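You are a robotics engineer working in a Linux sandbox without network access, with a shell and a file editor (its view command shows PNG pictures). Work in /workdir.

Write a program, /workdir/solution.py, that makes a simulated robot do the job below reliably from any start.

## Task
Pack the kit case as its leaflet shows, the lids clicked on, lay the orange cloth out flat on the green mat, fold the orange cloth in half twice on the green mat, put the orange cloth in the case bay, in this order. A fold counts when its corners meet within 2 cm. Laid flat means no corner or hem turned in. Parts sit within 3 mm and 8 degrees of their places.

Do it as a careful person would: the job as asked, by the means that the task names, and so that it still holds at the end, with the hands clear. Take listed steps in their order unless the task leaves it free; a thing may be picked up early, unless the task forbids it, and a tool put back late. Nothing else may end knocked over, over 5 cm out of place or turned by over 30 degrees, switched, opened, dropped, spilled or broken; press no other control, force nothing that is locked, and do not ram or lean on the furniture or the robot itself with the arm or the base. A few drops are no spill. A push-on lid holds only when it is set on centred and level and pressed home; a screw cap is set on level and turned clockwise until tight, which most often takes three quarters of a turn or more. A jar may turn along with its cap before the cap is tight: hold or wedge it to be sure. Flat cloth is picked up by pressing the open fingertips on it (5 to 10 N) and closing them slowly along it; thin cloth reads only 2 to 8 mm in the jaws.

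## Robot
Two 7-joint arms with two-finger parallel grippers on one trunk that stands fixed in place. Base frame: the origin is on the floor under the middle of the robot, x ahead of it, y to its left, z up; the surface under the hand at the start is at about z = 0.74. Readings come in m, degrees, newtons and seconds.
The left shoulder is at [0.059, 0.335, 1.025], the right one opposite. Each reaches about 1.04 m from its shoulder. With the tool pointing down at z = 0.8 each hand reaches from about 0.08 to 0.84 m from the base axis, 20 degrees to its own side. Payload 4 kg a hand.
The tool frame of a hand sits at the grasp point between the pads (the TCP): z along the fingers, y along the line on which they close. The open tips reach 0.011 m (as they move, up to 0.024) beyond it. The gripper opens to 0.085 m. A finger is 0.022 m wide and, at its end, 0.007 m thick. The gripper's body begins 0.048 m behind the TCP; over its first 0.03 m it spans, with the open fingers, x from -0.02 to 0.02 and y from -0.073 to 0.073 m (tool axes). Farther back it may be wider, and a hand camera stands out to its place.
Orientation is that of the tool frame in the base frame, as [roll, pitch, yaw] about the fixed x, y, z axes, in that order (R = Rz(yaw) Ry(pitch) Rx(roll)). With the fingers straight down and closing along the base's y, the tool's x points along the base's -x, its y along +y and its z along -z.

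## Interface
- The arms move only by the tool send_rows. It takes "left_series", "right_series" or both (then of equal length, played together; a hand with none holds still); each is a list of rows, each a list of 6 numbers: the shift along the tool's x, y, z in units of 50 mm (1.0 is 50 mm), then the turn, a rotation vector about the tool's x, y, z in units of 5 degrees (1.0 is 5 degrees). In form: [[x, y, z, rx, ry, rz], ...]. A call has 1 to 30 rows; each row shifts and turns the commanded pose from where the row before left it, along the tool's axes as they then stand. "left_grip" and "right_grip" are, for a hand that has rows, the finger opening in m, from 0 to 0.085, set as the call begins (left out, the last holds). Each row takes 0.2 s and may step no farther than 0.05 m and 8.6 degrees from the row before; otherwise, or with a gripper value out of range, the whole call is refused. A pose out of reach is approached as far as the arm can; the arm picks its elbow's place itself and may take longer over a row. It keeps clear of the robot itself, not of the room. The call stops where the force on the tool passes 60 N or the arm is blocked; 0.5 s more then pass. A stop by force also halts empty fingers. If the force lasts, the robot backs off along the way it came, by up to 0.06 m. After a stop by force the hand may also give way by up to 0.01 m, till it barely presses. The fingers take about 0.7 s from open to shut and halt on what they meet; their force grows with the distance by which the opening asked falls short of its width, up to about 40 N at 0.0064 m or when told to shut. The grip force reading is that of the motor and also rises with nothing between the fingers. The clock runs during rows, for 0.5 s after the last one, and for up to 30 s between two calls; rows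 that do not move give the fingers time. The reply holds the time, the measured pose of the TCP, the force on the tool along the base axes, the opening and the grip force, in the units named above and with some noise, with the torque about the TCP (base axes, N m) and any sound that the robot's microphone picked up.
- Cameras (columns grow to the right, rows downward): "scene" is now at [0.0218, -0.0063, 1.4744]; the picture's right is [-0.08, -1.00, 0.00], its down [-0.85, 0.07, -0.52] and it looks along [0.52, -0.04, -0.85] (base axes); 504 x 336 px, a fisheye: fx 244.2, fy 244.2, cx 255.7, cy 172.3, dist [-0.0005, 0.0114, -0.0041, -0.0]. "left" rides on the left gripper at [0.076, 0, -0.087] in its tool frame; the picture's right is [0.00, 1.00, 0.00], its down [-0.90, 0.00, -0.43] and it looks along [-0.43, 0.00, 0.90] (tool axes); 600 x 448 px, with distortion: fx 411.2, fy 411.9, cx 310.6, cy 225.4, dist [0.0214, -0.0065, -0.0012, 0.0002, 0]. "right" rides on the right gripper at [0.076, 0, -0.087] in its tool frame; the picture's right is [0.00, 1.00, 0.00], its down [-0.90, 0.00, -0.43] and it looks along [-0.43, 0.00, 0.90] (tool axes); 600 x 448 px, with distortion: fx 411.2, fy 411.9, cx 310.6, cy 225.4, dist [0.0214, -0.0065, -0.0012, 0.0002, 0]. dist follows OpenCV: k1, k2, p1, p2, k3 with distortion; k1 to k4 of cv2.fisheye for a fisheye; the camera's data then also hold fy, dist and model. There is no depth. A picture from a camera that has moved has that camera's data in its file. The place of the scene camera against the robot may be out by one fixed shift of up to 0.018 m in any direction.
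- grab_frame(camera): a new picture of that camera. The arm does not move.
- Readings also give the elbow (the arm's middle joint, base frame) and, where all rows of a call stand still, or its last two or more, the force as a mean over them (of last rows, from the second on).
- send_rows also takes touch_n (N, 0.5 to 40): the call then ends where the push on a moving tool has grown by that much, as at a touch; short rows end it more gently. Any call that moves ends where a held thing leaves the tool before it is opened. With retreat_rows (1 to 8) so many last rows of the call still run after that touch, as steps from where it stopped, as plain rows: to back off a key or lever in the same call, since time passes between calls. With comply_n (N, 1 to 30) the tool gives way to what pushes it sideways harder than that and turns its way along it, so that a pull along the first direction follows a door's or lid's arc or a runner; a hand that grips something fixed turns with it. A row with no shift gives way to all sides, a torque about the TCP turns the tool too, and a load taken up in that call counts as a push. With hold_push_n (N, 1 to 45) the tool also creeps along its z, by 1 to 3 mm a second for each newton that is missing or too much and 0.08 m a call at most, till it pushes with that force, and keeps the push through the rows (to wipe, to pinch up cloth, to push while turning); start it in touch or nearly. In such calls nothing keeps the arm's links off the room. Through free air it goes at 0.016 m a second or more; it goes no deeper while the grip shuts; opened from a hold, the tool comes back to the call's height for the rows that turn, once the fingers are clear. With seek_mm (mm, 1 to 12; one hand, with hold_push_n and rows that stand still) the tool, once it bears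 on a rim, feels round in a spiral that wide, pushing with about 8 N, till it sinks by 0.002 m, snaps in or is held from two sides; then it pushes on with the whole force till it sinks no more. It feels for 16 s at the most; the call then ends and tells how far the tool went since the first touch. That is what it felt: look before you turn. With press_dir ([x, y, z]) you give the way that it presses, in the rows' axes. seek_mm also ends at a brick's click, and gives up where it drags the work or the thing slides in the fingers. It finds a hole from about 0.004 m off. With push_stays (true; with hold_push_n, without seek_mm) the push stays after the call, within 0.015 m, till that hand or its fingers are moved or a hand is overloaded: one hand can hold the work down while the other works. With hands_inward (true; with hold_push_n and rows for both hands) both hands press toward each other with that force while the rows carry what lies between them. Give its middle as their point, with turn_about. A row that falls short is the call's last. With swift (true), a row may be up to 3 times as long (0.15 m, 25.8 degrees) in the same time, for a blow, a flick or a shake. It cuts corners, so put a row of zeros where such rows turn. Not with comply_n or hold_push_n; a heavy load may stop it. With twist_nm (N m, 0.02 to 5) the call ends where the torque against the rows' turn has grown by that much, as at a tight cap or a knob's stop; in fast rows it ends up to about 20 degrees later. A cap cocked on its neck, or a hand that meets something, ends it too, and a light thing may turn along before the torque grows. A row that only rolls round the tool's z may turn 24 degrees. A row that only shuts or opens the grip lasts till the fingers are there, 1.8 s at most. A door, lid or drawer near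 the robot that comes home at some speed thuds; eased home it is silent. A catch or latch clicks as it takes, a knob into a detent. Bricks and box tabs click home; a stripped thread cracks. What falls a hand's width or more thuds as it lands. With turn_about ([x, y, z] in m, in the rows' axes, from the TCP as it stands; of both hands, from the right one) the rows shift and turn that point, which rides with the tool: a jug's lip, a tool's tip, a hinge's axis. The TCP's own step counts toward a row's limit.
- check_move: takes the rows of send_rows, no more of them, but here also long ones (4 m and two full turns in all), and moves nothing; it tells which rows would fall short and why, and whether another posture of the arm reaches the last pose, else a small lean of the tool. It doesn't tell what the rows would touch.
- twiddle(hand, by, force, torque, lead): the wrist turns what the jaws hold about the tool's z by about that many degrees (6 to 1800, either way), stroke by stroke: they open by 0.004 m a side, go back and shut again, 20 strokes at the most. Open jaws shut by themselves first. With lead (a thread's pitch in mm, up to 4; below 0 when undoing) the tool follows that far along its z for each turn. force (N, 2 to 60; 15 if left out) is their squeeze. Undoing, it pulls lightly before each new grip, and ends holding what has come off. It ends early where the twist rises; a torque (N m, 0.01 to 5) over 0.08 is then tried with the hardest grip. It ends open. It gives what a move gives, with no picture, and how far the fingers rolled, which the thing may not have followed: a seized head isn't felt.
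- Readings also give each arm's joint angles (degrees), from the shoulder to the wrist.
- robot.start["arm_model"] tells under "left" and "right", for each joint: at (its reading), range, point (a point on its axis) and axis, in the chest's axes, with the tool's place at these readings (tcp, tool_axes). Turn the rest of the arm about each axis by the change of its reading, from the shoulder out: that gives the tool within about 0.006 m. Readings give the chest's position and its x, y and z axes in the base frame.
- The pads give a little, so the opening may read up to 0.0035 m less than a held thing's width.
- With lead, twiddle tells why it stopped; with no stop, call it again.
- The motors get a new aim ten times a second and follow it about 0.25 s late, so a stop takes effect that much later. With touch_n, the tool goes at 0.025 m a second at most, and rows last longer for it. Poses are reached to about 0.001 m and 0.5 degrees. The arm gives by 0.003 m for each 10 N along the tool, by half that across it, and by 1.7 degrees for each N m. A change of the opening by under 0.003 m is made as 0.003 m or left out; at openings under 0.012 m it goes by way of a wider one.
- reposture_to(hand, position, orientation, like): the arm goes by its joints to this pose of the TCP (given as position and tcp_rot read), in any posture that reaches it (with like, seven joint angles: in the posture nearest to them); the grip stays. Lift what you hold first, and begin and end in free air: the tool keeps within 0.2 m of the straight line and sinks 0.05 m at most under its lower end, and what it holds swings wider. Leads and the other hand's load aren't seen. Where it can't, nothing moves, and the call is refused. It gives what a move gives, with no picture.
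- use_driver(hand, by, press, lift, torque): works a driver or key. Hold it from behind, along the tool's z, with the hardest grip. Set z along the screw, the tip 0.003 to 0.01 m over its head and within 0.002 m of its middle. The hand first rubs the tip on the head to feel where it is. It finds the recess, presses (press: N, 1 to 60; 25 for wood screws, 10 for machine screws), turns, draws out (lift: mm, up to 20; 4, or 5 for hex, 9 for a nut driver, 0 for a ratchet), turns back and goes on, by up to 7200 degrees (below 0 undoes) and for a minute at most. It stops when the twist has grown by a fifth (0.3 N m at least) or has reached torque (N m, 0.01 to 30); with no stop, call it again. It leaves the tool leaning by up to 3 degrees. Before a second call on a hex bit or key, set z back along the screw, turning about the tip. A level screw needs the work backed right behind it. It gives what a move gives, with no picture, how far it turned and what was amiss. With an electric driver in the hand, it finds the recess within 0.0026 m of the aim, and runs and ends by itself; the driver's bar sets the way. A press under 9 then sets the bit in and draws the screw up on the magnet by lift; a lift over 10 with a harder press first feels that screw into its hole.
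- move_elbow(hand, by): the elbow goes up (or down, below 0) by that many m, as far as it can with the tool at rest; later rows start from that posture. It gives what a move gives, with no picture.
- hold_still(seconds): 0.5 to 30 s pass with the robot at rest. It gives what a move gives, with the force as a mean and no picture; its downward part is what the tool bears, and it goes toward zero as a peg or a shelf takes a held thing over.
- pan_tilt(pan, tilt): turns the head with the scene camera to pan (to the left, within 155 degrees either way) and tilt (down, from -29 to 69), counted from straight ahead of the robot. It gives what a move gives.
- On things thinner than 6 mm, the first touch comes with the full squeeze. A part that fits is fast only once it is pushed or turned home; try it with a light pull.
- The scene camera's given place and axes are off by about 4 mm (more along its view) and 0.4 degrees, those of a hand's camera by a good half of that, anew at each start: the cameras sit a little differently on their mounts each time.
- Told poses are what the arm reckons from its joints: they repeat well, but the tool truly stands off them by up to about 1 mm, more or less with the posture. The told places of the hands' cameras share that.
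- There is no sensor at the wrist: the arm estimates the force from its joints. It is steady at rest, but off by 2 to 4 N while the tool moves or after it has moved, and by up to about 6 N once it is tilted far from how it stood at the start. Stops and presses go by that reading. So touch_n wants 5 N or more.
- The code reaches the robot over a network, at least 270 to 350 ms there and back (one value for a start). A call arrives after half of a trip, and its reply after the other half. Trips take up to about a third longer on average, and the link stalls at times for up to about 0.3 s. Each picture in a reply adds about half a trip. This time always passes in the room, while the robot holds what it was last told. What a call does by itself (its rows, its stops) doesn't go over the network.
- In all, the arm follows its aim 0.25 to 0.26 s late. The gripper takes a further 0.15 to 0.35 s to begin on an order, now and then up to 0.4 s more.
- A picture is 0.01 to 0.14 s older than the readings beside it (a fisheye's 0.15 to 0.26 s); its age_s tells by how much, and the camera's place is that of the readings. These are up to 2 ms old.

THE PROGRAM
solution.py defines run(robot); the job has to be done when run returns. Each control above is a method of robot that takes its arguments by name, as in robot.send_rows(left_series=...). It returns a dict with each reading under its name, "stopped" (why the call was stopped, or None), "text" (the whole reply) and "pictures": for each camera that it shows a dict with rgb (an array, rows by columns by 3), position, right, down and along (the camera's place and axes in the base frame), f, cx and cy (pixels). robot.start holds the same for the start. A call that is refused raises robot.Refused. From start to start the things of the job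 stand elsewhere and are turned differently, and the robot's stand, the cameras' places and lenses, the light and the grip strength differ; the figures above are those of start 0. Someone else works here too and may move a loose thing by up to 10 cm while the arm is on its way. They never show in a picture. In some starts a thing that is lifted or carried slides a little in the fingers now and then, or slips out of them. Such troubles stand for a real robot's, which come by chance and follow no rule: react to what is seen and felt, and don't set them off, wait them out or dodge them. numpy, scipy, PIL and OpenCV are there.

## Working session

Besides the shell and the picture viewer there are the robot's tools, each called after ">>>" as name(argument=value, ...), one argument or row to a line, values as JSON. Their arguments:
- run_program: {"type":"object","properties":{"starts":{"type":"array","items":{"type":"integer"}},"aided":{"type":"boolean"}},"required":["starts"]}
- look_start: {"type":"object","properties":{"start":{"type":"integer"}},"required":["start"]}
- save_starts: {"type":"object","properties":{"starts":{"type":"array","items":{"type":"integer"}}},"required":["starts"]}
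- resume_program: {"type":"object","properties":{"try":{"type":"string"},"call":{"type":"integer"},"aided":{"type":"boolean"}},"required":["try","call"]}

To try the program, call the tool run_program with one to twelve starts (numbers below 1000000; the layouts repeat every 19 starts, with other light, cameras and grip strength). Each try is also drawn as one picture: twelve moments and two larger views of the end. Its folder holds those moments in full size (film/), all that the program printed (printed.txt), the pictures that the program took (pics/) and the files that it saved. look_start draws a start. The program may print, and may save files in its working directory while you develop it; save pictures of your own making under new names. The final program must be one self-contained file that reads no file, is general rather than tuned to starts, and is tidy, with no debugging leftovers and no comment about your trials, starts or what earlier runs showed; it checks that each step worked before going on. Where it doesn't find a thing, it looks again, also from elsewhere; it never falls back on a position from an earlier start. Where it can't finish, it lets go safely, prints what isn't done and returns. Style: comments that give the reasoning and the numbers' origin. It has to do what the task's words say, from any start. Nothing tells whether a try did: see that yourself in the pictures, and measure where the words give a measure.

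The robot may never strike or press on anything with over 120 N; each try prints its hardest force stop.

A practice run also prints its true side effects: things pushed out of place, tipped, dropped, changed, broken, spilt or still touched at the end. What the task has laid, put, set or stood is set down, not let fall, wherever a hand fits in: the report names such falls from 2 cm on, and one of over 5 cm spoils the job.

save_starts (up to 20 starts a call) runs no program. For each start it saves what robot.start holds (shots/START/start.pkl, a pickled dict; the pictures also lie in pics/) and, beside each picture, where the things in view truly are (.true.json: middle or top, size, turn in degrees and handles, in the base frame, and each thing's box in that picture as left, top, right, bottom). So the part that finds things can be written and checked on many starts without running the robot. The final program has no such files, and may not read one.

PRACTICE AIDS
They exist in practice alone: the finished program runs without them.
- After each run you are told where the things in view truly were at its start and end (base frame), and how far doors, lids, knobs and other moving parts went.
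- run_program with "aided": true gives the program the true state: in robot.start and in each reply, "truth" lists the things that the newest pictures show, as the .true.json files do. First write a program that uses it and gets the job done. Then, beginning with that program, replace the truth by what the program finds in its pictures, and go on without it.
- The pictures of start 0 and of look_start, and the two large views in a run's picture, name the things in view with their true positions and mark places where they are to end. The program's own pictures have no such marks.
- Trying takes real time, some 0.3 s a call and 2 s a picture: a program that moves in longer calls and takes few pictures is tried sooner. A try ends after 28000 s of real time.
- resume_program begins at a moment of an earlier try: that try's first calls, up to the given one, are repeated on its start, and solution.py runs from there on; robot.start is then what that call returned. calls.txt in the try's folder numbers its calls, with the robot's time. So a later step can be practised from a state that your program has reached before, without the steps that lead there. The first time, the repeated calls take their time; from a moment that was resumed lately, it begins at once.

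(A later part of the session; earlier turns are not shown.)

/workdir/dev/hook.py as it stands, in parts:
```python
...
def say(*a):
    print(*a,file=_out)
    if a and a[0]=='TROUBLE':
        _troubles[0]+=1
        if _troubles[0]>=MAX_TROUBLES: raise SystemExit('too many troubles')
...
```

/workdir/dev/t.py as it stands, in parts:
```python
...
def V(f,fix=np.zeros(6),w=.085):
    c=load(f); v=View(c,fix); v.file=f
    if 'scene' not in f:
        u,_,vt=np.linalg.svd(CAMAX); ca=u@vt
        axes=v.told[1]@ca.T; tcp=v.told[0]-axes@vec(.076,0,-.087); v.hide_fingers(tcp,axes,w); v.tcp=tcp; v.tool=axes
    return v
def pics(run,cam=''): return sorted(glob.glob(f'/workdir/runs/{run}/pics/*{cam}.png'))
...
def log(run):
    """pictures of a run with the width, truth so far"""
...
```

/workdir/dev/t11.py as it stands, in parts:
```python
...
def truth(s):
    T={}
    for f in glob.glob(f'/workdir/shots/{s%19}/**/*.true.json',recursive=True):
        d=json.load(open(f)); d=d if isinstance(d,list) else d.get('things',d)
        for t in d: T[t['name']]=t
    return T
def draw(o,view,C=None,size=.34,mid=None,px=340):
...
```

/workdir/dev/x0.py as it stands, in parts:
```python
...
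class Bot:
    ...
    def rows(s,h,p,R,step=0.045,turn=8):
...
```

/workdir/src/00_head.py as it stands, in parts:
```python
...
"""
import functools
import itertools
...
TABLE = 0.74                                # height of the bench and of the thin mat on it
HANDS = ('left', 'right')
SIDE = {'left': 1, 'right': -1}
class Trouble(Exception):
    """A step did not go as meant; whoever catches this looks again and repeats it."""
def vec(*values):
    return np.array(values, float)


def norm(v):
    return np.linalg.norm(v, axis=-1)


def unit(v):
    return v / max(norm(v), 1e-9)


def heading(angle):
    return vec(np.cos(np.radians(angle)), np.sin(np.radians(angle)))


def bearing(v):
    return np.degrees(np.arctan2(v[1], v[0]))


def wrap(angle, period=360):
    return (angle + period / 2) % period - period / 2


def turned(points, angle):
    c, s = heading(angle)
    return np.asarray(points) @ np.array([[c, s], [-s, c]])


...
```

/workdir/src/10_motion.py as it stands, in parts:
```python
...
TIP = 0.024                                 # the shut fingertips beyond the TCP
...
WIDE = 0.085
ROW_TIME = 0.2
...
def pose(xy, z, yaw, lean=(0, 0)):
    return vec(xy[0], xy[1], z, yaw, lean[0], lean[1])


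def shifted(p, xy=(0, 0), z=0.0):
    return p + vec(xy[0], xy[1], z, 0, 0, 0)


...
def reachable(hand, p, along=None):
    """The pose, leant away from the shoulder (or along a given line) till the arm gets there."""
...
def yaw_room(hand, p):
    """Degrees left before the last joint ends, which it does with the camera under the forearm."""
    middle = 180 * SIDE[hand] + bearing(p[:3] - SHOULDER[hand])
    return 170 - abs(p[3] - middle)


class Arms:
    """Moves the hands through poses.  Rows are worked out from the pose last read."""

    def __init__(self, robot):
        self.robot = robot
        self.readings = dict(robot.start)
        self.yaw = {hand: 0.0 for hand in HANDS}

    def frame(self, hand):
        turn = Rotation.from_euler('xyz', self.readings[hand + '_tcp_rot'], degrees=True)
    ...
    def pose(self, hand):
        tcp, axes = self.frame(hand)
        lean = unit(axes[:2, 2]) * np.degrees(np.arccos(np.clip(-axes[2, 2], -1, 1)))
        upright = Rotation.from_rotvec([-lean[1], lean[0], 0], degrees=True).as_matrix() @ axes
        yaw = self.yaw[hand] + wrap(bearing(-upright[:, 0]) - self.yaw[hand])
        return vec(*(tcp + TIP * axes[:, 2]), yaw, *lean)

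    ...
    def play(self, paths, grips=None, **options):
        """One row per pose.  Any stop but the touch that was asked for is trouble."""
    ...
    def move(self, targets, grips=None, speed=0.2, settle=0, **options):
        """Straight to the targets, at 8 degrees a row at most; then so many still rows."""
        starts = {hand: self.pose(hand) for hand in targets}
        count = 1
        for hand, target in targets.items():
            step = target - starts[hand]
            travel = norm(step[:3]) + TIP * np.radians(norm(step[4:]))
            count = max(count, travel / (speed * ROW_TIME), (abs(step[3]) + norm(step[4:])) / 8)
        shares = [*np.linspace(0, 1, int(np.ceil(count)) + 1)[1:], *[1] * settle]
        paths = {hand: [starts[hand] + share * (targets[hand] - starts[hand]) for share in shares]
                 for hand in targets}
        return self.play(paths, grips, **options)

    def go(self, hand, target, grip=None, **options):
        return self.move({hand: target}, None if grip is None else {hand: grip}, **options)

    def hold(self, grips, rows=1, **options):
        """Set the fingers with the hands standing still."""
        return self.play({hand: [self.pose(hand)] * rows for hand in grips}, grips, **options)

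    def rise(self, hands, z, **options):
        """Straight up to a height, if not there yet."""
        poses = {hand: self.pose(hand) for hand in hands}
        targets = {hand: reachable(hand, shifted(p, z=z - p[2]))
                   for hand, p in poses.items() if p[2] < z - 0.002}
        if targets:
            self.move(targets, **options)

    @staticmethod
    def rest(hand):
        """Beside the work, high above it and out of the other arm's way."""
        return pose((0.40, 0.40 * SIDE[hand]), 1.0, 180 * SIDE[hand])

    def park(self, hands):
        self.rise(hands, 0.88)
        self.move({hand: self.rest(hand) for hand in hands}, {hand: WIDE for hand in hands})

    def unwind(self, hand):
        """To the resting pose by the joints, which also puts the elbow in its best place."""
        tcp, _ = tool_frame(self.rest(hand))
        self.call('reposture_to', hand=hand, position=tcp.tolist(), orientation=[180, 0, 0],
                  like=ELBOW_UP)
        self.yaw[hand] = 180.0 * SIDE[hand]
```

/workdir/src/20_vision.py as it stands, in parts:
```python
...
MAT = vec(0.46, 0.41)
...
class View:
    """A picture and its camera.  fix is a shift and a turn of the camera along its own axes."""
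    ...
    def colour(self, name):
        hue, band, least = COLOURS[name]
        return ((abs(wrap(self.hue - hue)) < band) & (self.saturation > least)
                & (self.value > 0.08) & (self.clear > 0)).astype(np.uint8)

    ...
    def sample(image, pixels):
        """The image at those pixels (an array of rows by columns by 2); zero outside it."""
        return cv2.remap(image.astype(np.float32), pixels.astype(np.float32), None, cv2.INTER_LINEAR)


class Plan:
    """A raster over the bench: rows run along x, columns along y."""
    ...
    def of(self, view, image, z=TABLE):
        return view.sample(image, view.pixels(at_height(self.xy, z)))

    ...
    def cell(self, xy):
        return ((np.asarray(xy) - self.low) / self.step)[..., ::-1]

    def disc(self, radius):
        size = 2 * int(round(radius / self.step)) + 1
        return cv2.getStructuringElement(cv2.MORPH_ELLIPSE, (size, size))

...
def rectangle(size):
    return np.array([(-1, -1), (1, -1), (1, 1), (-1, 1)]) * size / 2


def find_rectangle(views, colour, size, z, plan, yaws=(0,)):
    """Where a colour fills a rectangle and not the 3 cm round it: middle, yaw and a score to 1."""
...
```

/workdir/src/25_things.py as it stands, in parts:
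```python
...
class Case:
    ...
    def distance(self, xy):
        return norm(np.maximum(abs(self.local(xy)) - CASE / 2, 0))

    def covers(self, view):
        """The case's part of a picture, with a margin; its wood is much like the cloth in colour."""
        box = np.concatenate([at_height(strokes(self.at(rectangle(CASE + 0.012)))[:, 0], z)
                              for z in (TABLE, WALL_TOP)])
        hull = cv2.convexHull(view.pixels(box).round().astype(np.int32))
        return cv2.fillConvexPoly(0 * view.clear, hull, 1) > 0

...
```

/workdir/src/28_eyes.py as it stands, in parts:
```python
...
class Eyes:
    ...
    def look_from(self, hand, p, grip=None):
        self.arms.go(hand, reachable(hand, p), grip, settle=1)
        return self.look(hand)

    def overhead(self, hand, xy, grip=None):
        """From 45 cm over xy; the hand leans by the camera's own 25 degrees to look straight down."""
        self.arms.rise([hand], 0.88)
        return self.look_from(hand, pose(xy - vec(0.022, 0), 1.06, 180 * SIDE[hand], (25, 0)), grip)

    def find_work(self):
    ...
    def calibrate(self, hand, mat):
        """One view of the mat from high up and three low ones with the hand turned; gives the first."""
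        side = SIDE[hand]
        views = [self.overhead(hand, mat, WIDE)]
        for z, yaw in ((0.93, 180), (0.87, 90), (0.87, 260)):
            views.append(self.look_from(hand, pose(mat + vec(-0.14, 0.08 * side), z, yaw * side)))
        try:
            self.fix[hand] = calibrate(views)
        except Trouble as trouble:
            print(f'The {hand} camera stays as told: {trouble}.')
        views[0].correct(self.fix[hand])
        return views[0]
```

View /workdir/v/a.png

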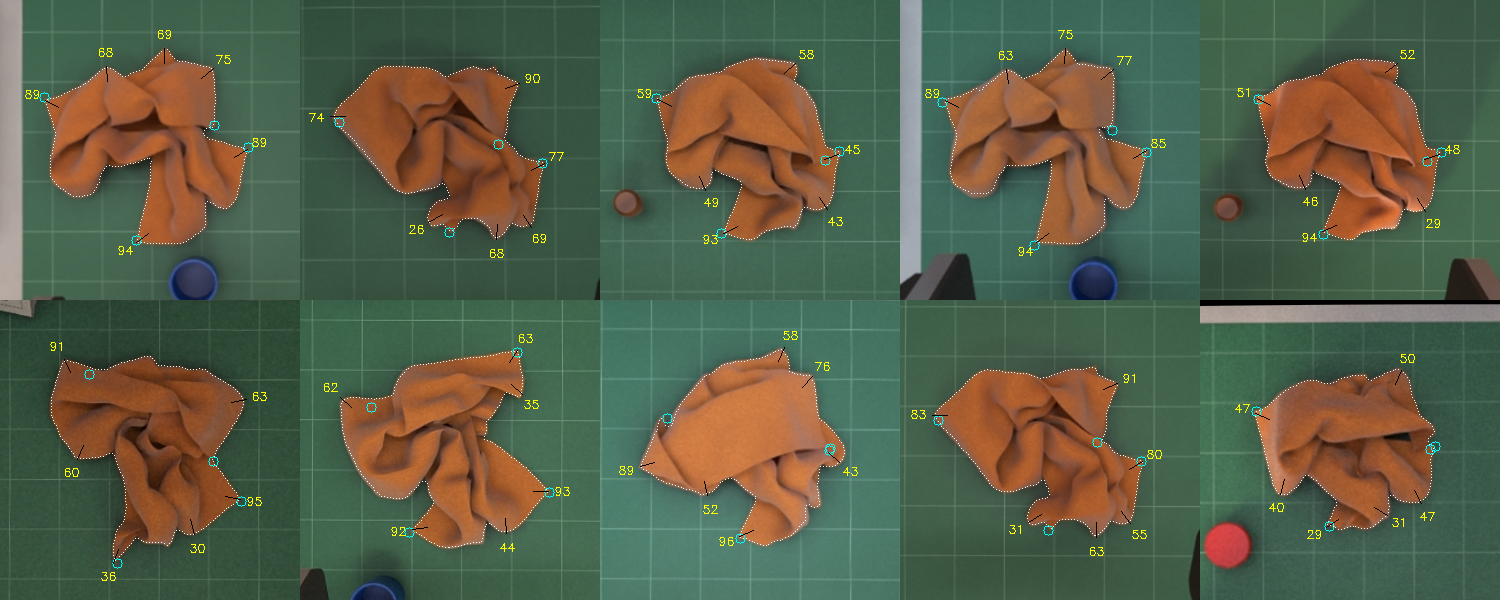

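```bash
cd /workdir
cat > src/35_outline.py <<'E'
# ---------------------------------------------------------------------------------- the cloth's outline

CLOTH = vec(0.351, 0.253)

# inward: the bearing of the corner's bisector.  index: its place along the outline.
Corner = namedtuple('Corner', 'xy inward score index')
# yaw: that of the long side.  flaw: how far the outline and the rectangle are apart at the worst.
Sheet = namedtuple('Sheet', 'xy yaw size flaw')


class Outline:
    """The cloth from above, as a closed line with a point every millimetre."""

    def __init__(self, views, masks, plan, z=TABLE):
        # Each spot is taken from the camera most nearly above it: folds stand up from the bench.
        seen = np.array([plan.of(view, view.clear, z) > 0.99 for view in views])
        nearest = np.argmin([norm(plan.xy - view.origin[:2]) for view in views] + 9.0 * ~seen, 0)
        share = np.choose(nearest, [plan.of(view, mask, z) for view, mask in zip(views, masks)])
        self.shade = np.choose(nearest, [plan.of(view, np.log(view.value + 0.02), z) for view in views])
        mask = cv2.morphologyEx((share > 0.5).astype(np.uint8), cv2.MORPH_CLOSE, plan.disc(0.002))
        contours = cv2.findContours(mask, cv2.RETR_EXTERNAL, cv2.CHAIN_APPROX_NONE)[0]
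        contour = max(contours, key=cv2.contourArea, default=None)
        self.area = 0 if contour is None else cv2.contourArea(contour) * plan.step ** 2
        if self.area < 0.025 ** 2:
            raise Trouble('the cloth is not in view')
        self.plan, self.mask = plan, cv2.drawContours(0 * mask, [contour], 0, 1, -1)
        line = gaussian_filter1d(plan.place(contour[:, 0]), 0.001 / plan.step, axis=0, mode='wrap')
        run = np.cumsum(norm(line - np.roll(line, 1, 0)))
        self.points = np.stack([np.interp(np.arange(0, run[-1], 0.001), run, values, period=run[-1])
                                for values in line.T], 1)
        well_seen = cv2.erode(seen.any(0).astype(np.uint8), plan.disc(0.003), borderValue=0)
        self.cut_off = self.at(well_seen, self.points) < 0.5

    def at(self, image, points):
        return View.sample(image, self.plan.cell(points).reshape(1, -1, 2)).reshape(points.shape[:-1])

    def stretch(self, first, last):
        count = len(self.points)
        return self.points[(first + np.arange((last - first) % count + 1)) % count]

    def corners(self):
        """Points where two straight hems meet, best first.

        A fold also makes a point in the outline, but mostly a blunt one with curved sides, shaded
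        where it stands up.  The cloth's own corners are square, sharp and evenly lit.
        """
        before, after = (np.roll(self.points, shift, 0) - self.points for shift in (14, -14))
        pointed = (before * after).sum(1) / (norm(before) * norm(after) + 1e-9)
        pointed[self.at(self.mask, self.points + (before + after) / 4) < 0.5] = -1
        peaks = (pointed == maximum_filter1d(pointed, 21, mode='wrap')) & (pointed > -0.75)
        found = []
        for index in np.flatnonzero(peaks & ~maximum_filter1d(self.cut_off, 21, mode='wrap')):
            tip, middles, ways, wobble = self.points[index], [], [], 0
            for hem in (self.stretch(index - 22, index - 4), self.stretch(index + 4, index + 22)):
                _, spread, axes = np.linalg.svd(hem - hem.mean(0))
                middles.append(hem.mean(0))
                ways.append(axes[0] * np.sign(axes[0] @ (hem.mean(0) - tip)))
                wobble += spread[1] / np.sqrt(len(hem)) / 2
            angle, inward = abs(wrap(bearing(ways[0]) - bearing(ways[1]))), bearing(ways[0] + ways[1])
            runs = np.linalg.lstsq(np.stack([ways[0], -ways[1]], 1), middles[1] - middles[0], rcond=None)[0]
            meeting = middles[0] + runs[0] * ways[0]
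            blunt = norm(self.stretch(index - 6, index + 6) - meeting).min()
            fan = heading(inward + np.linspace(-0.33, 0.33, 7) * angle).T
            uneven = self.at(self.shade, tip + np.linspace(0.006, 0.028, 8)[:, None, None] * fan).std()
            misses = vec((angle - 88) / 22, wobble / 0.0005, max(blunt - 0.0015, 0) / 0.002, uneven / 0.06)
            found.append(Corner(meeting if blunt < 0.004 else tip, inward, 4 / (4 + misses @ misses), index))
        return sorted(found, key=lambda corner: -corner.score)

    def straight(self, a, b):
        """Does the outline run nearly straight from one corner to the other?"""
        run = min(len(self.stretch(a.index, b.index)), len(self.stretch(b.index, a.index))) * 0.001
        return norm(a.xy - b.xy) > 0.93 * run

    def sheet(self):
        """The rectangle that most of the outline follows."""
        def outside(values):
            return (abs(turned(self.points - values[:2], -values[2])) - values[3:] / 2).max(1)

        middle, size, yaw = cv2.minAreaRect(self.points.astype(np.float32))
        values = least_squares(outside, [*middle, yaw, *size], loss='soft_l1', f_scale=0.001,
                               x_scale=[1, 1, 400, 1, 1]).x
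        xy, yaw, size = values[:2], values[2], values[3:]
        gaps = norm(xy + turned(rectangle(size), yaw)[:, None] - self.points).min(1)
        flaw = max(abs(outside(values)).max(), gaps.max())
        if size[1] > size[0]:
            yaw, size = yaw + 90, size[::-1]
        return Sheet(xy, wrap(yaw, 180), size, flaw)


E
cat > src/40_cloth.py <<'E'
# ---------------------------------------------------------------------------------- handling the cloth

JAWS = 0.036                                # the opening for a pinch on one layer
BITE = 0.029                                # corner to inner pad; from 26 mm on the tip buckles up
PRESS = 7                                   # newtons on the cloth while the jaws close
APART = 0.20                                # upright hands need 17 cm between them
NARROW = CLOTH[0] / 4 - 0.020               # half the spacing of the hands on the folded cloth
CAMERAS_OUT = {'left': 270, 'right': -270}  # hands side by side, jaws closing along x


class Cloth:
    """Spreads, folds and stows the cloth.  All three use one move: pinch it at two points, let it
    hang from them so that its own weight straightens it, and lay it down trailing behind them.
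    """

    def __init__(self, arms, eyes, mat, case):
        self.arms, self.eyes, self.mat, self.case = arms, eyes, mat, case
        self.edge = mat[0] - MAT[0] / 2 - 0.015         # the bench ends just before the mat
        self.plan = Plan((self.edge, mat[1] - 0.32), mat + vec(0.30, 0.32), 0.001)
        self.missed = []

    # ---- looking

    def outline(self, views, plan):
        return Outline(views, [view.colour('cloth') * ~self.case.covers(view) for view in views], plan)

    def look(self):
        """From over the mat, and from further places while some or all of the cloth is out of view."""
        self.arms.rise(HANDS, 0.82)
        self.arms.move({'left': self.arms.rest('left'), 'right': self.eyes.above('right', self.mat)},
                       dict.fromkeys(HANDS, WIDE), speed=0.24, settle=1)
        views, outline = [self.eyes.look('right')], None
        for shift in ((-0.12, -0.12), (-0.12, 0.12), (0.08, 0)):
            place = self.mat + shift
            with contextlib.suppress(Trouble):
                outline = self.outline(views, self.plan)
                hidden = outline.points[outline.cut_off & (outline.points[:, 0] > self.edge + 0.005)]
                if not len(hidden):
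                    break
                place = np.clip(hidden[len(hidden) // 2], self.mat - 0.12, self.mat + 0.12)
            views.append(self.eyes.overhead('right', place))
        return outline or self.outline(views, self.plan)

    def on_mat(self, sheet):
        corners = sheet.xy + turned(rectangle(sheet.size), sheet.yaw)
        return (abs(corners - self.mat) < MAT / 2).all()

    def lies_as(self, sheet, size, flaw):
        return self.on_mat(sheet) and sheet.flaw < flaw and abs(sheet.size - size).max() < 0.008

    # ---- moves

    def holds(self, hand):
        """Empty jaws shut to nothing; one pinched layer reads 1.2 mm or more."""
        return 0.0006 < self.arms.width(hand) < 0.02

    def press_on(self, spots, opening):
        self.arms.move({hand: shifted(p, z=0.018) for hand, p in spots.items()},
                       dict.fromkeys(spots, opening), speed=0.12)
        for hand, p in spots.items():
            self.arms.go(hand, shifted(p, z=-0.01), speed=0.025, touch_n=5)

    def pick_up(self, hands):
        self.arms.move({hand: shifted(self.arms.pose(hand), z=0.015) for hand in hands}, speed=0.05)
        say('GRIP', [self.arms.width(hand) for hand in hands])
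        return all(self.holds(hand) for hand in hands)

    def pinch(self, spots, opening=JAWS):
        """The slow closing under pressure leaves the grip loose, so the last of it is a plain one."""
        self.press_on(spots, opening)
        self.arms.hold(dict.fromkeys(spots, 0.009), 2, hold_push_n=PRESS)
        self.arms.hold(dict.fromkeys(spots, 0), 2)
        return self.pick_up(spots)

    def let_go(self, opening=0.03, onward=(0.01, 0)):
        arms = self.arms
        arms.hold(dict.fromkeys(HANDS, opening), 2)
        arms.move({hand: reachable(hand, shifted(arms.pose(hand), onward, 0.075)) for hand in HANDS}, speed=0.1)

    @staticmethod
    def pair(xy, z, half, across=90, tilt=0, yaws=CAMERAS_OUT):
        """The hands at the ends of a level bar that points from the right one to the left one.

        They turn with the bar, and tilt away from each other to make room for their wrists.
        """
        way = heading(across)
        return {hand: pose(xy + SIDE[hand] * half * way, z, yaws[hand] + across - 90, -SIDE[hand] * tilt * way)
                for hand in HANDS}

    def carry(self, *stops, speed=0.15, settle=0, **options):
        """Through these pairs of poses.  The bar turns about its middle, so it keeps its length."""
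        def as_bar(pair):
            left, right = pair['left'], pair['right']
            span = left[:2] - right[:2]
            return vec(*(left + right)[:2] / 2, 90 + wrap(bearing(span) - 90), norm(span) / 2, *left[2:], *right[2:])

        def as_pair(bar):
            end = bar[3] * heading(bar[2])
            return {'left': reachable('left', vec(*bar[:2] + end, *bar[4:8])),
                    'right': reachable('right', vec(*bar[:2] - end, *bar[8:]))}

        path = [{hand: self.arms.pose(hand) for hand in HANDS}]
        for first, last in itertools.pairwise(map(as_bar, path + list(stops))):
            fine = [as_pair(first + share * (last - first)) for share in np.linspace(0, 1, 7)]
            count = max(sum(rows_between(a[hand], b[hand], speed) for a, b in itertools.pairwise(fine))
                        for hand in HANDS)
            path += [as_pair(first + share * (last - first))
                     for share in np.linspace(0, 1, max(int(np.ceil(count)), 1) + 1)[1:]]
        path = path[1:] + path[-1:] * settle
        return self.arms.play({hand: [pair[hand] for pair in path] for hand in HANDS}, **options)

    def draw_over_edge(self, y, half, tilt, hang, end):
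        """Hang the cloth before the bench and draw it up over the edge, which strokes it flat."""
        def at(x, z):
            return self.pair(vec(self.edge + x, y), z, half, tilt=tilt)

        self.carry(at(-0.04, TABLE + hang + 0.015))
        self.carry(at(-0.04, min(TABLE + hang / 3, 0.85)), at(0.035, 0.778), speed=0.14)
        self.carry(at(end - 0.015, 0.765), speed=0.12)

    # ---- spreading

    def grip_on(self, hand, corner, whole=False):
        """Where to pinch a corner.

        Best is its very tip, closing along the bisector with the outer finger on the mat.  Both
        fingers have to touch, so the hand can lean only about the line on which they close.  Where
        that does not reach, or the tip was missed, both fingers go on the cloth further in.
        """
        def upright(depth, yaw):
            p = pose(corner.xy + depth * heading(corner.inward), TABLE, yaw)
            while yaw_room(hand, p) < 20:
                p[3] -= 180 * np.sign(p[3] - 180 * SIDE[hand])
            return reachable(hand, p, along=heading(p[3]))

        yaw = CAMERAS_OUT[hand] + corner.inward
        choices = [] if whole else [upright(BITE - JAWS / 2, yaw)]
        choices += [upright(0.03, yaw + turn) for turn in (0, 30, -30, 60, -60, 90)]
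        return min(choices, key=lambda p: max(norm(p[4:]), 12))

    def choose_corners(self, outline, laid):
        """The two points most likely to be neighbouring corners, one for each hand."""
        corners = [corner for corner in outline.corners() if self.case.distance(corner.xy) > 0.03]
        if laid and corners:
            # What hung lowest came over the edge last, and the lowest point is always a corner.
            last = min(corners, key=lambda corner: corner.xy[0])
            corners[corners.index(last)] = last._replace(score=0.5 + last.score / 2)
        worths = {}
        for (index, corner), hand in itertools.product(enumerate(corners), HANDS):
            misses = sum(norm(corner.xy - place) < 0.025 for place in self.missed)
            lean = norm(reachable(hand, pose(corner.xy, TABLE, 0))[4:])
            worths[hand, index] = corner.score * 0.4 ** misses / (1 + (lean / 22) ** 4)

        def worth(indices):
            left, right = (corners[index] for index in indices)
            length, across = norm(left.xy - right.xy), abs(wrap(bearing(left.xy - right.xy) - 75))
            value = worths['left', indices[0]] * worths['right', indices[1]]
            value /= (1 + (across / 70) ** 6) * (1 + (0.09 / length) ** 8)
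            if outline.straight(left, right):
                value *= 1 + sum(bonus for side, bonus in zip(CLOTH, (2, 3)) if -0.03 < length - side < 0.01)
            return value

        if len(corners) < 2:
            raise Trouble('the cloth shows no two corners')
        best = max(itertools.permutations(range(len(corners)), 2), key=worth)
        say('PAIR', [(corners[i].xy.round(3), round(corners[i].inward), round(corners[i].score, 2)) for i in best], round(worth(best), 2))
        return {hand: corners[index] for hand, index in zip(HANDS, best)}

    def take_corner(self, hand, corner):
        """Look at the corner from close by, since the other hand's pinch draws the cloth along."""
        for whole in (False, True):
            hover = shifted(self.grip_on(hand, corner, whole), z=0.07)
            self.arms.rise([hand], hover[2] - 0.01)
            view = self.eyes.look_from(hand, hover, JAWS)
            near = self.outline([view], Plan(corner.xy - 0.09, corner.xy + 0.09, 0.0005)).corners()
            near = [(found.score / (1 + (norm(found.xy - corner.xy) / 0.025) ** 2), found) for found in near]
            if not near or max(near, key=lambda entry: entry[0])[0] < 0.08:
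                break
            corner = max(near, key=lambda entry: entry[0])[1]
            say('CORNER', hand, corner.xy.round(4), round(corner.inward), round(corner.score, 2))
            if self.pinch({hand: self.grip_on(hand, corner, whole)}):
                return
        self.missed.append(corner.xy)
        raise Trouble(f'the {hand} hand did not get its corner')

    def spread(self, corners):
        """Take two corners, pull the hem between them taut and lay the cloth from the edge on."""
        arms = self.arms
        self.take_corner('right', corners['right'])
        here, other = arms.pose('right'), corners['left'].xy
        if norm(here[:2] - other) < APART:
            arms.go('right', reachable('right', pose(other + APART * unit(here[:2] - other), 0.755, here[3])), speed=0.1)
        self.take_corner('left', corners['left'])
        self.missed = []
        half, high = norm(arms.pose('left')[:2] - arms.pose('right')[:2]) / 2, TABLE + CLOTH[0] + 0.015
        middle = vec(self.edge + 0.12, self.mat[1] + 0.01)
        self.carry({hand: shifted(arms.pose(hand), z=0.07) for hand in HANDS},
                   self.pair(middle, high, half - 0.003, tilt=10), settle=1)
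        if all(map(self.holds, HANDS)):
            self.carry(self.pair(middle, high, norm(CLOTH) / 2, tilt=10), speed=0.015, touch_n=5)
            half = norm(arms.pose('left')[:2] - arms.pose('right')[:2]) / 2 - 0.001
        say('SPAN', round(2 * half, 3), [arms.width(hand) for hand in HANDS])
        # The wider it is held, the less of it hangs: the long side, down to 21 cm from a diagonal.
        end = 0.03 + np.interp(2 * half, [CLOTH[1] + 0.02, norm(CLOTH)], [CLOTH[0], 0.23])
        self.draw_over_edge(middle[1], half, 8, CLOTH[0], end)
        self.carry(self.pair(vec(self.edge + end, middle[1]), TABLE + 0.006, half, tilt=5), speed=0.1, settle=1)
        self.let_go()

    def iron(self, sheet):
        """A pinch leaves a crease that would turn the corner in later; pressing takes it out.

        The fingers come from inside just over the cloth, which pushes a curled tip outward.
        """
        arms = self.arms
        corners = sorted(sheet.xy + turned(rectangle(sheet.size), sheet.yaw), key=lambda xy: xy[0])
        for two in (corners[:2], corners[2:]):
            spots, inside = {}, {}
            for hand, xy in zip(HANDS, sorted(two, key=lambda xy: -xy[1])):
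                inward = sheet.yaw + bearing(np.sign(turned(sheet.xy - xy, -sheet.yaw)))
                spots[hand] = reachable(hand, pose(xy + 0.012 * heading(inward), TABLE + 0.006,
                                                   CAMERAS_OUT[hand] + wrap(inward)))
                spots[hand][2] += 0.011 * np.sin(np.radians(norm(spots[hand][4:])))
                inside[hand] = shifted(spots[hand], 0.025 * heading(inward))
            arms.move({hand: reachable(hand, shifted(p, z=0.04)) for hand, p in inside.items()},
                      dict.fromkeys(HANDS, 0.0))
            arms.move(inside, speed=0.1, settle=1)
            arms.move(spots, speed=0.04)
            arms.play({hand: [arms.pose(hand)] * 12 for hand in HANDS}, hold_push_n=25)
            arms.rise(HANDS, 0.79, speed=0.1)

    def lay_flat(self):
        """Each laying shows more of the true corners; from two of one side the cloth comes out flat."""
        laid = ironed = False
        for _ in range(12):
            outline = self.look()
            sheet = outline.sheet()
            say('SHEET', round(outline.area / CLOTH.prod(), 3), sheet.xy.round(4), round(sheet.yaw, 1), sheet.size.round(4), round(sheet.flaw, 4))
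            if ironed and self.lies_as(sheet, CLOTH, 0.007):
                return sheet
            try:
                if not ironed and self.lies_as(sheet, CLOTH, 0.016):
                    ironed = True
                    self.iron(sheet)
                else:
                    ironed = False
                    self.spread(self.choose_corners(outline, laid))
                    laid = True
            except Trouble as trouble:
                say('TROUBLE', trouble)
                self.put_down()
        raise Trouble('the cloth does not come flat')

    # ---- folding

    def pinch_middle(self, sheet, half, tilt, opening, yaws=CAMERAS_OUT):
        """Pinch the line that halves the long side near both of its ends."""
        across = 45 + wrap(sheet.yaw + 45, 180)
        self.arms.move({hand: reachable(hand, p) for hand, p in
                        self.pair(sheet.xy, 0.90, half + 0.035, across, tilt, yaws).items()},
                       dict.fromkeys(HANDS, opening), speed=0.24)
        spots = {hand: reachable(hand, p, along=heading(across))
                 for hand, p in self.pair(sheet.xy, TABLE, half, across, tilt, yaws).items()}
        self.arms.move({hand: shifted(p, z=0.06) for hand, p in spots.items()})
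        if not self.pinch(spots, opening):
            raise Trouble('the pinch on the fold line failed')
        return across

    def fold_once(self, sheet):
        """Lifted by its middle the cloth hangs in two equal halves.  It is laid down crosswise, so
        that the hands can stand side by side for the second fold.
        """
        half, hang, yaws = CLOTH[1] / 2 - 0.016, CLOTH[0] / 2, {'left': 270, 'right': -90}
        across = self.pinch_middle(sheet, half, 0, JAWS, yaws)
        top, turn = TABLE + hang + 0.01, bearing(self.mat) + 25
        way = heading(turn + 90)
        end = vec(self.edge + 0.18, self.mat[1] + 0.05) + way * hang / 2

        def landing(left):
            """A slope 7 cm longer than the cloth, so that it trails and stays straight."""
            return self.pair(end - way * (hang + 0.07) * left, 0.75 + (top - 0.75) * left ** 1.15, half, turn, 0, yaws)

        self.carry(self.pair(sheet.xy, top + 0.025, half, across, 0, yaws),
                   {hand: shifted(p, z=0.02) for hand, p in landing(1).items()}, settle=5)
        self.carry(*map(landing, np.linspace(1, 0, 9)[1:]), speed=0.1)
        self.let_go(0.02, 0.01 * way)

    def fold_again(self, sheet):
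        hang = CLOTH[1] / 2
        across = self.pinch_middle(sheet, NARROW, 10, 0.05)
        self.carry(self.pair(sheet.xy, TABLE + hang + 0.03, NARROW, across, 10))
        y = self.mat[1] + 0.06
        self.draw_over_edge(y, NARROW, 10, hang, 0.21)
        self.carry(self.pair(vec(self.edge + 0.21, y), 0.753, NARROW, tilt=10), speed=0.1, settle=1)
        self.let_go(0.02)

    # ---- stowing

    def take_folded(self, sheet):
        """Take all four layers by the far edge, which is the fold.

        A pinch from both sides would lift the top layers only.  So the near fingers pin the pile
        down and stay, while the far ones plough under its edge: the hands follow the closing.
        """
        arms, across = self.arms, 90 + wrap(sheet.yaw - 90, 180)
        way, opening = heading(across - 90), 0.040
        xy = sheet.xy + way * (sheet.size[1] / 2 - 0.034 + opening / 2)
        spots = {hand: reachable(hand, p - vec(0, 0, 0, 0, *2 * way), along=heading(across))
                 for hand, p in self.pair(xy, TABLE, NARROW, across, 6).items()}
        arms.move({hand: reachable(hand, p) for hand, p in self.pair(xy, 0.90, NARROW + 0.04, across, 10).items()},
                  dict.fromkeys(HANDS, opening), speed=0.24)
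        arms.move({hand: shifted(p, z=0.06) for hand, p in spots.items()})
        self.press_on(spots, opening)
        arms.play({hand: [arms.pose(hand)] * 3 for hand in HANDS}, hold_push_n=PRESS)
        for width in np.linspace(opening, 0, 6)[1:]:
            arms.play({hand: [shifted(arms.pose(hand), -way * opening / 10)] for hand in HANDS},
                      dict.fromkeys(HANDS, width))
        if not self.pick_up(HANDS):
            raise Trouble('the folded cloth was not caught')
        self.carry(self.pair(xy, 0.93, NARROW, across, 6))

    def stow(self, sheet):
        """Draw the folded cloth in over the lids, as over the bench's edge before."""
        self.take_folded(sheet)

        def at(x, z):
            return self.pair(self.case.at(vec(x, -0.012)), z, NARROW, 90 + self.case.yaw, 6)

        self.carry(at(-0.145, 0.93))
        self.carry(at(-0.14, 0.86), at(-0.10, 0.825), at(-0.04, 0.815), speed=0.1)
        self.carry(at(0.0, 0.79), at(0.035, 0.765), at(0.067, 0.757), speed=0.06, settle=1)
        self.eyes.look('scene')
        self.let_go()

    def put_down(self):
        """Whatever hangs in a hand is laid on the mat before the fingers open."""
        arms = self.arms
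        holding = [hand for hand in HANDS if self.holds(hand)]
        if holding and max(arms.pose(hand)[2] for hand in holding) > 0.78:
            half = max(norm(arms.pose('left')[:2] - arms.pose('right')[:2]) / 2, NARROW)
            arms.rise(HANDS, 0.95)
            self.carry(self.pair(self.mat - vec(0.05, 0), 0.95, half, tilt=10),
                       self.pair(self.mat + vec(0.05, 0), 0.76, half, tilt=10))
        self.let_go()

    def folded(self, size):
        outline = self.look()
        sheet = outline.sheet()
        say('SHEET', round(outline.area / size.prod(), 3), sheet.xy.round(4), round(sheet.yaw, 1), sheet.size.round(4), round(sheet.flaw, 4))
        if not self.lies_as(sheet, size, 0.016):
            raise Trouble('the fold is not neat')
        return sheet

    def finish(self):
        self.fold_once(self.lay_flat())
        self.fold_again(self.folded(vec(CLOTH[1], CLOTH[0] / 2)))
        self.stow(self.folded(CLOTH / 2))


E
python3 - <<'E'
s=open('src/00_head.py').read()
s=s.replace("import functools","import contextlib\nimport functools")
open('src/00_head.py','w').write(s)
s=open('src/10_motion.py').read()
s=s.replace('''class Arms:
''','''def rows_between(a, b, speed):
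    """How many rows a move takes at that speed and at 8 degrees a row, just under the limit."""
    step = b - a
    travel = norm(step[:3]) + TIP * np.radians(norm(step[4:]))
    return max(travel / (speed * ROW_TIME), (abs(step[3]) + norm(step[4:])) / 8)


class Arms:
''')
s=s.replace('''        """Straight to the targets, at 8 degrees a row at most; then so many still rows."""
        starts = {hand: self.pose(hand) for hand in targets}
        count = 1
        for hand, target in targets.items():
            step = target - starts[hand]
            travel = norm(step[:3]) + TIP * np.radians(norm(step[4:]))
            count = max(count, travel / (speed * ROW_TIME), (abs(step[3]) + norm(step[4:])) / 8)
''','''        """Straight to the targets; then so many still rows."""
        starts = {hand: self.pose(hand) for hand in targets}
        count = max(1, *(rows_between(starts[hand], targets[hand], speed) for hand in targets))
''')
open('src/10_motion.py','w').write(s)
s=open('src/28_eyes.py').read()
s=s.replace('''    def overhead(self, hand, xy, grip=None):
        """From 45 cm over xy; the hand leans by the camera's own 25 degrees to look straight down."""
        self.arms.rise([hand], 0.88)
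        return self.look_from(hand, pose(xy - vec(0.022, 0), 1.06, 180 * SIDE[hand], (25, 0)), grip)
''','''    @staticmethod
    def above(hand, xy):
        """The camera 45 cm over xy; the hand leans by the camera's own 25 degrees to look straight down."""
        return reachable(hand, pose(xy - vec(0.022, 0), 1.06, 180 * SIDE[hand], (25, 0)))

    def overhead(self, hand, xy, grip=None):
        self.arms.rise([hand], 0.88)
        return self.look_from(hand, self.above(hand, xy), grip)
''')
s=s.replace('''        """One view of the mat from high up and three low ones with the hand turned; gives the first."""''','''        """One view of the mat from high up and three low ones with the hand turned.

        Gives the mat's middle as the first of them shows it.
        """''')
s=s.replace('''        return views[0]
''','''        self.arms.park([hand])
        return find_rectangle(views[:1], 'green', MAT, TABLE, Plan(mat - 0.36, mat + 0.36, 0.0025))[0]
''')
open('src/28_eyes.py','w').write(s)
E
python3 --version; sed -n 80,100p src/25_things.py
cat > dev/t12.py <<'E'
exec(open('/workdir/dev/t11.py').read().split("if __name__")[0])
import time
for run in ['022_start1','022_start10','026_start20','026_start22','026_start24','026_start26','027_start27','027_start29','027_start32']:
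    s=int(run.split('start')[1]); T=truth(s); f=pics(run,'left')[1]; v=V(f)
    mat=vec(*T['green mat']['top'][:2]); case=Case(vec(*T['kit case']['centre'][:2]),0); m0=v.origin[:2]
    t=time.time(); m=find_rectangle([v], 'green', MAT, TABLE, Plan(m0 - 0.36, m0 + 0.36, 0.0025))
    c=Cloth(None,None,mat,case); o=c.outline([v],c.plan); print(run,'mat',(m[0]-mat).round(3),round(m[2],2),(m0-mat).round(3),o.cut_off.sum()); C=vec(*T['orange cloth']['own_corners'])[:,:2]
    P=c.choose_corners(o,False); print('    ',[(norm(C-p.xy).argmin(),round(norm(C-p.xy).min(),3)) for p in P.values()],[c.grip_on(h,p).round(2) for h,p in P.items()],round(time.time()-t,2))
for run,f,m in(('008_start5','089_right',(.685,-.115)),('008_start5','113_right',(.685,-.115)),('014_start5',None,(.685,-.115)),('016_start5',None,(.685,-.115))):
    f=f'/workdir/runs/{run}/pics/{f}.png' if f else pics(run,'right')[-1]
    c=Cloth(None,None,vec(*m),Case(vec(.745,.25),0)); o=c.outline([V(f)],c.plan); print(run,o.sheet(),o.cut_off.sum()); c.choose_corners(o,True)
E
python3 dev/t12.py
```

```text
Python 3.13.15
        shares = {}
        for index, well in enumerate(WELLS):
            front = np.stack([0 * patch[..., 0] - CASE[0] / 2, well[1] + patch[..., 0]], -1)
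            pixels = view.pixels(at_height(self.at(front), TABLE + patch[..., 1]))
            for name in LEAFLET_ORDER:
                shares[index, name] = view.sample(view.colour(name), pixels).mean()
        order = max(itertools.permutations(LEAFLET_ORDER),
                    key=lambda order: sum(shares[entry] for entry in enumerate(order)))
        return order if min(shares[entry] for entry in enumerate(order)) > 0.3 else LEAFLET_ORDER


def part_edges(view, shape, foot, axes=np.eye(3)):
    """The edges that a part shows to a view: the rings on its top and its outline."""
    def ring(radius, height):
        return foot + at_height(circle(radius), height) @ axes.T

    lines = [strokes(ring(radius, shape.height)) for radius in shape.rings]
    nearer = []
    for hull in shape.hulls:
        points = np.concatenate([ring(*entry) for entry in hull])
        pixels = view.pixels(points).astype(np.float32)
022_start1 mat [-0.022  0.001] 0.75 [-0.037  0.001] 0
PAIR [(array([0.714, 0.017]), -116, np.float64(0.9)), (array([ 0.572, -0.075]), -53, np.float64(0.95))] 0.81
     [(np.int64(3), np.float64(0.003)), (np.int64(0), np.float64(0.002))] [array([  0.71,   0.01,   0.74, 154.18,   2.7 ,  -1.31]), array([   0.58,   -0.08,    0.74, -142.78,    0.  ,    0.  ])] 0.59
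022_start10 mat [-0.026 -0.001] 0.73 [-0.038 -0.001] 0
PAIR [(array([0.727, 0.032]), -88, np.float64(0.74)), (array([ 0.76 , -0.156]), 111, np.float64(0.9))] 0.66
     [(np.int64(3), np.float64(0.01)), (np.int64(2), np.float64(0.065))] [array([  0.73,   0.02,   0.74, 182.03,   5.  ,   0.18]), array([   0.76,   -0.15,    0.74, -159.31,    1.87,    0.71])] 0.5
026_start20 mat [ 0.003 -0.003] 0.76 [-0.014  0.007] 0
PAIR [(array([0.719, 0.014]), -118, np.float64(0.89)), (array([ 0.578, -0.078]), -52, np.float64(0.94))] 0.79
     [(np.int64(3), np.float64(0.004)), (np.int64(0), np.float64(0.004))] [array([  0.71,   0.  ,   0.74, 151.77,   3.52,  -1.89]), array([   0.58,   -0.09,    0.74, -142.23,    0.  ,    0.  ])] 0.57
026_start22 mat [0.001 0.001] 0.78 [0.009 0.009] 0
PAIR [(array([ 0.628, -0.073]), -117, np.float64(0.52)), (array([ 0.494, -0.138]), -66, np.float64(0.94))] 0.43
     [(np.int64(3), np.float64(0.001)), (np.int64(0), np.float64(0.002))] [array([  0.62,  -0.08,   0.74, 152.92,   0.  ,   0.  ]), array([   0.5 ,   -0.15,    0.74, -155.76,    0.  ,    0.  ])] 0.52
026_start24 mat [ 0.004 -0.001] 0.78 [-0.009 -0.004] 0
PAIR [(array([ 0.757, -0.058]), -24, np.float64(0.61)), (array([ 0.718, -0.221]), 81, np.float64(0.96))] 0.47
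     [(np.int64(3), np.float64(0.085)), (np.int64(1), np.float64(0.003))] [array([  0.78,  -0.07,   0.74, 155.55,  19.12,  -8.69]), array([   0.72,   -0.21,    0.74, -189.41,    0.  ,    0.  ])] 0.62
026_start26 mat [ 0.003 -0.   ] 0.78 [ 0.02 -0.  ] 0
PAIR [(array([ 0.577, -0.091]), -82, np.float64(0.93)), (array([ 0.615, -0.228]), 91, np.float64(0.93))] 0.84
     [(np.int64(0), np.float64(0.004)), (np.int64(1), np.float64(0.002))] [array([  0.58,  -0.1 ,   0.74, 187.53,   0.  ,   0.  ]), array([   0.61,   -0.22,    0.74, -179.34,    0.  ,    0.  ])] 0.48
027_start27 mat [0.001 0.003] 0.78 [-0.006 -0.005] 0
PAIR [(array([ 0.747, -0.027]), -74, np.float64(0.89)), (array([ 0.678, -0.126]), -69, np.float64(0.97))] 0.73
     [(np.int64(3), np.float64(0.056)), (np.int64(0), np.float64(0.002))] [array([  0.76,  -0.06,   0.74, 166.4 ,  15.07,  -3.64]), array([   0.68,   -0.14,    0.74, -158.85,    0.  ,    0.  ])] 0.58
027_start29 mat [ 0.    -0.002] 0.81 [-0.003 -0.007] 0
PAIR [(array([0.727, 0.03 ]), -93, np.float64(0.84)), (array([ 0.758, -0.155]), 112, np.float64(0.91))] 0.76
     [(np.int64(3), np.float64(0.008)), (np.int64(2), np.float64(0.062))] [array([  0.73,   0.02,   0.74, 177.48,   5.  ,  -0.22]), array([   0.75,   -0.15,    0.74, -158.03,    1.39,    0.56])] 0.62
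027_start32 mat [0.    0.002] 0.8 [ 0.005 -0.008] 0
PAIR [(array([ 0.724, -0.081]), -111, np.float64(0.47)), (array([ 0.767, -0.227]), 156, np.float64(0.51))] 0.21
     [(np.int64(3), np.float64(0.003)), (np.int64(1), np.float64(0.083))] [array([  0.72,  -0.09,   0.74, 158.96,  12.13,  -4.67]), array([   0.76,   -0.22,    0.74, -114.44,    0.  ,    0.  ])] 0.63
008_start5 Sheet(xy=array([ 0.6668, -0.1126]), yaw=np.float64(0.06813890439367754), size=array([0.3562, 0.2564]), flaw=np.float64(0.006182000614390905)) 0
PAIR [(array([0.49 , 0.017]), -47, np.float64(0.95)), (array([ 0.493, -0.236]), 39, np.float64(0.75))] 2.86
008_start5 Sheet(xy=array([ 0.7455, -0.1225]), yaw=np.float64(-83.9002288913779), size=array([0.2611, 0.1627]), flaw=np.float64(0.006254833818690162)) 0
PAIR [(array([ 0.651, -0.   ]), -40, np.float64(0.96)), (array([ 0.683, -0.263]), 56, np.float64(0.62))] 0.59
014_start5 Sheet(xy=array([ 0.6159, -0.0935]), yaw=np.float64(15.410830944898365), size=array([0.2601, 0.1782]), flaw=np.float64(0.003142876552357653)) 0
PAIR [(array([0.718, 0.028]), -121, np.float64(0.93)), (array([ 0.467, -0.042]), -28, np.float64(0.97))] 2.62
016_start5 Sheet(xy=array([ 0.604 , -0.0581]), yaw=np.float64(-89.86419806247682), size=array([0.1798, 0.1326]), flaw=np.float64(0.00653586723059254)) 0
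PAIR [(array([0.537, 0.033]), -45, np.float64(0.96)), (array([ 0.541, -0.144]), 42, np.float64(0.81))] 0.77
```

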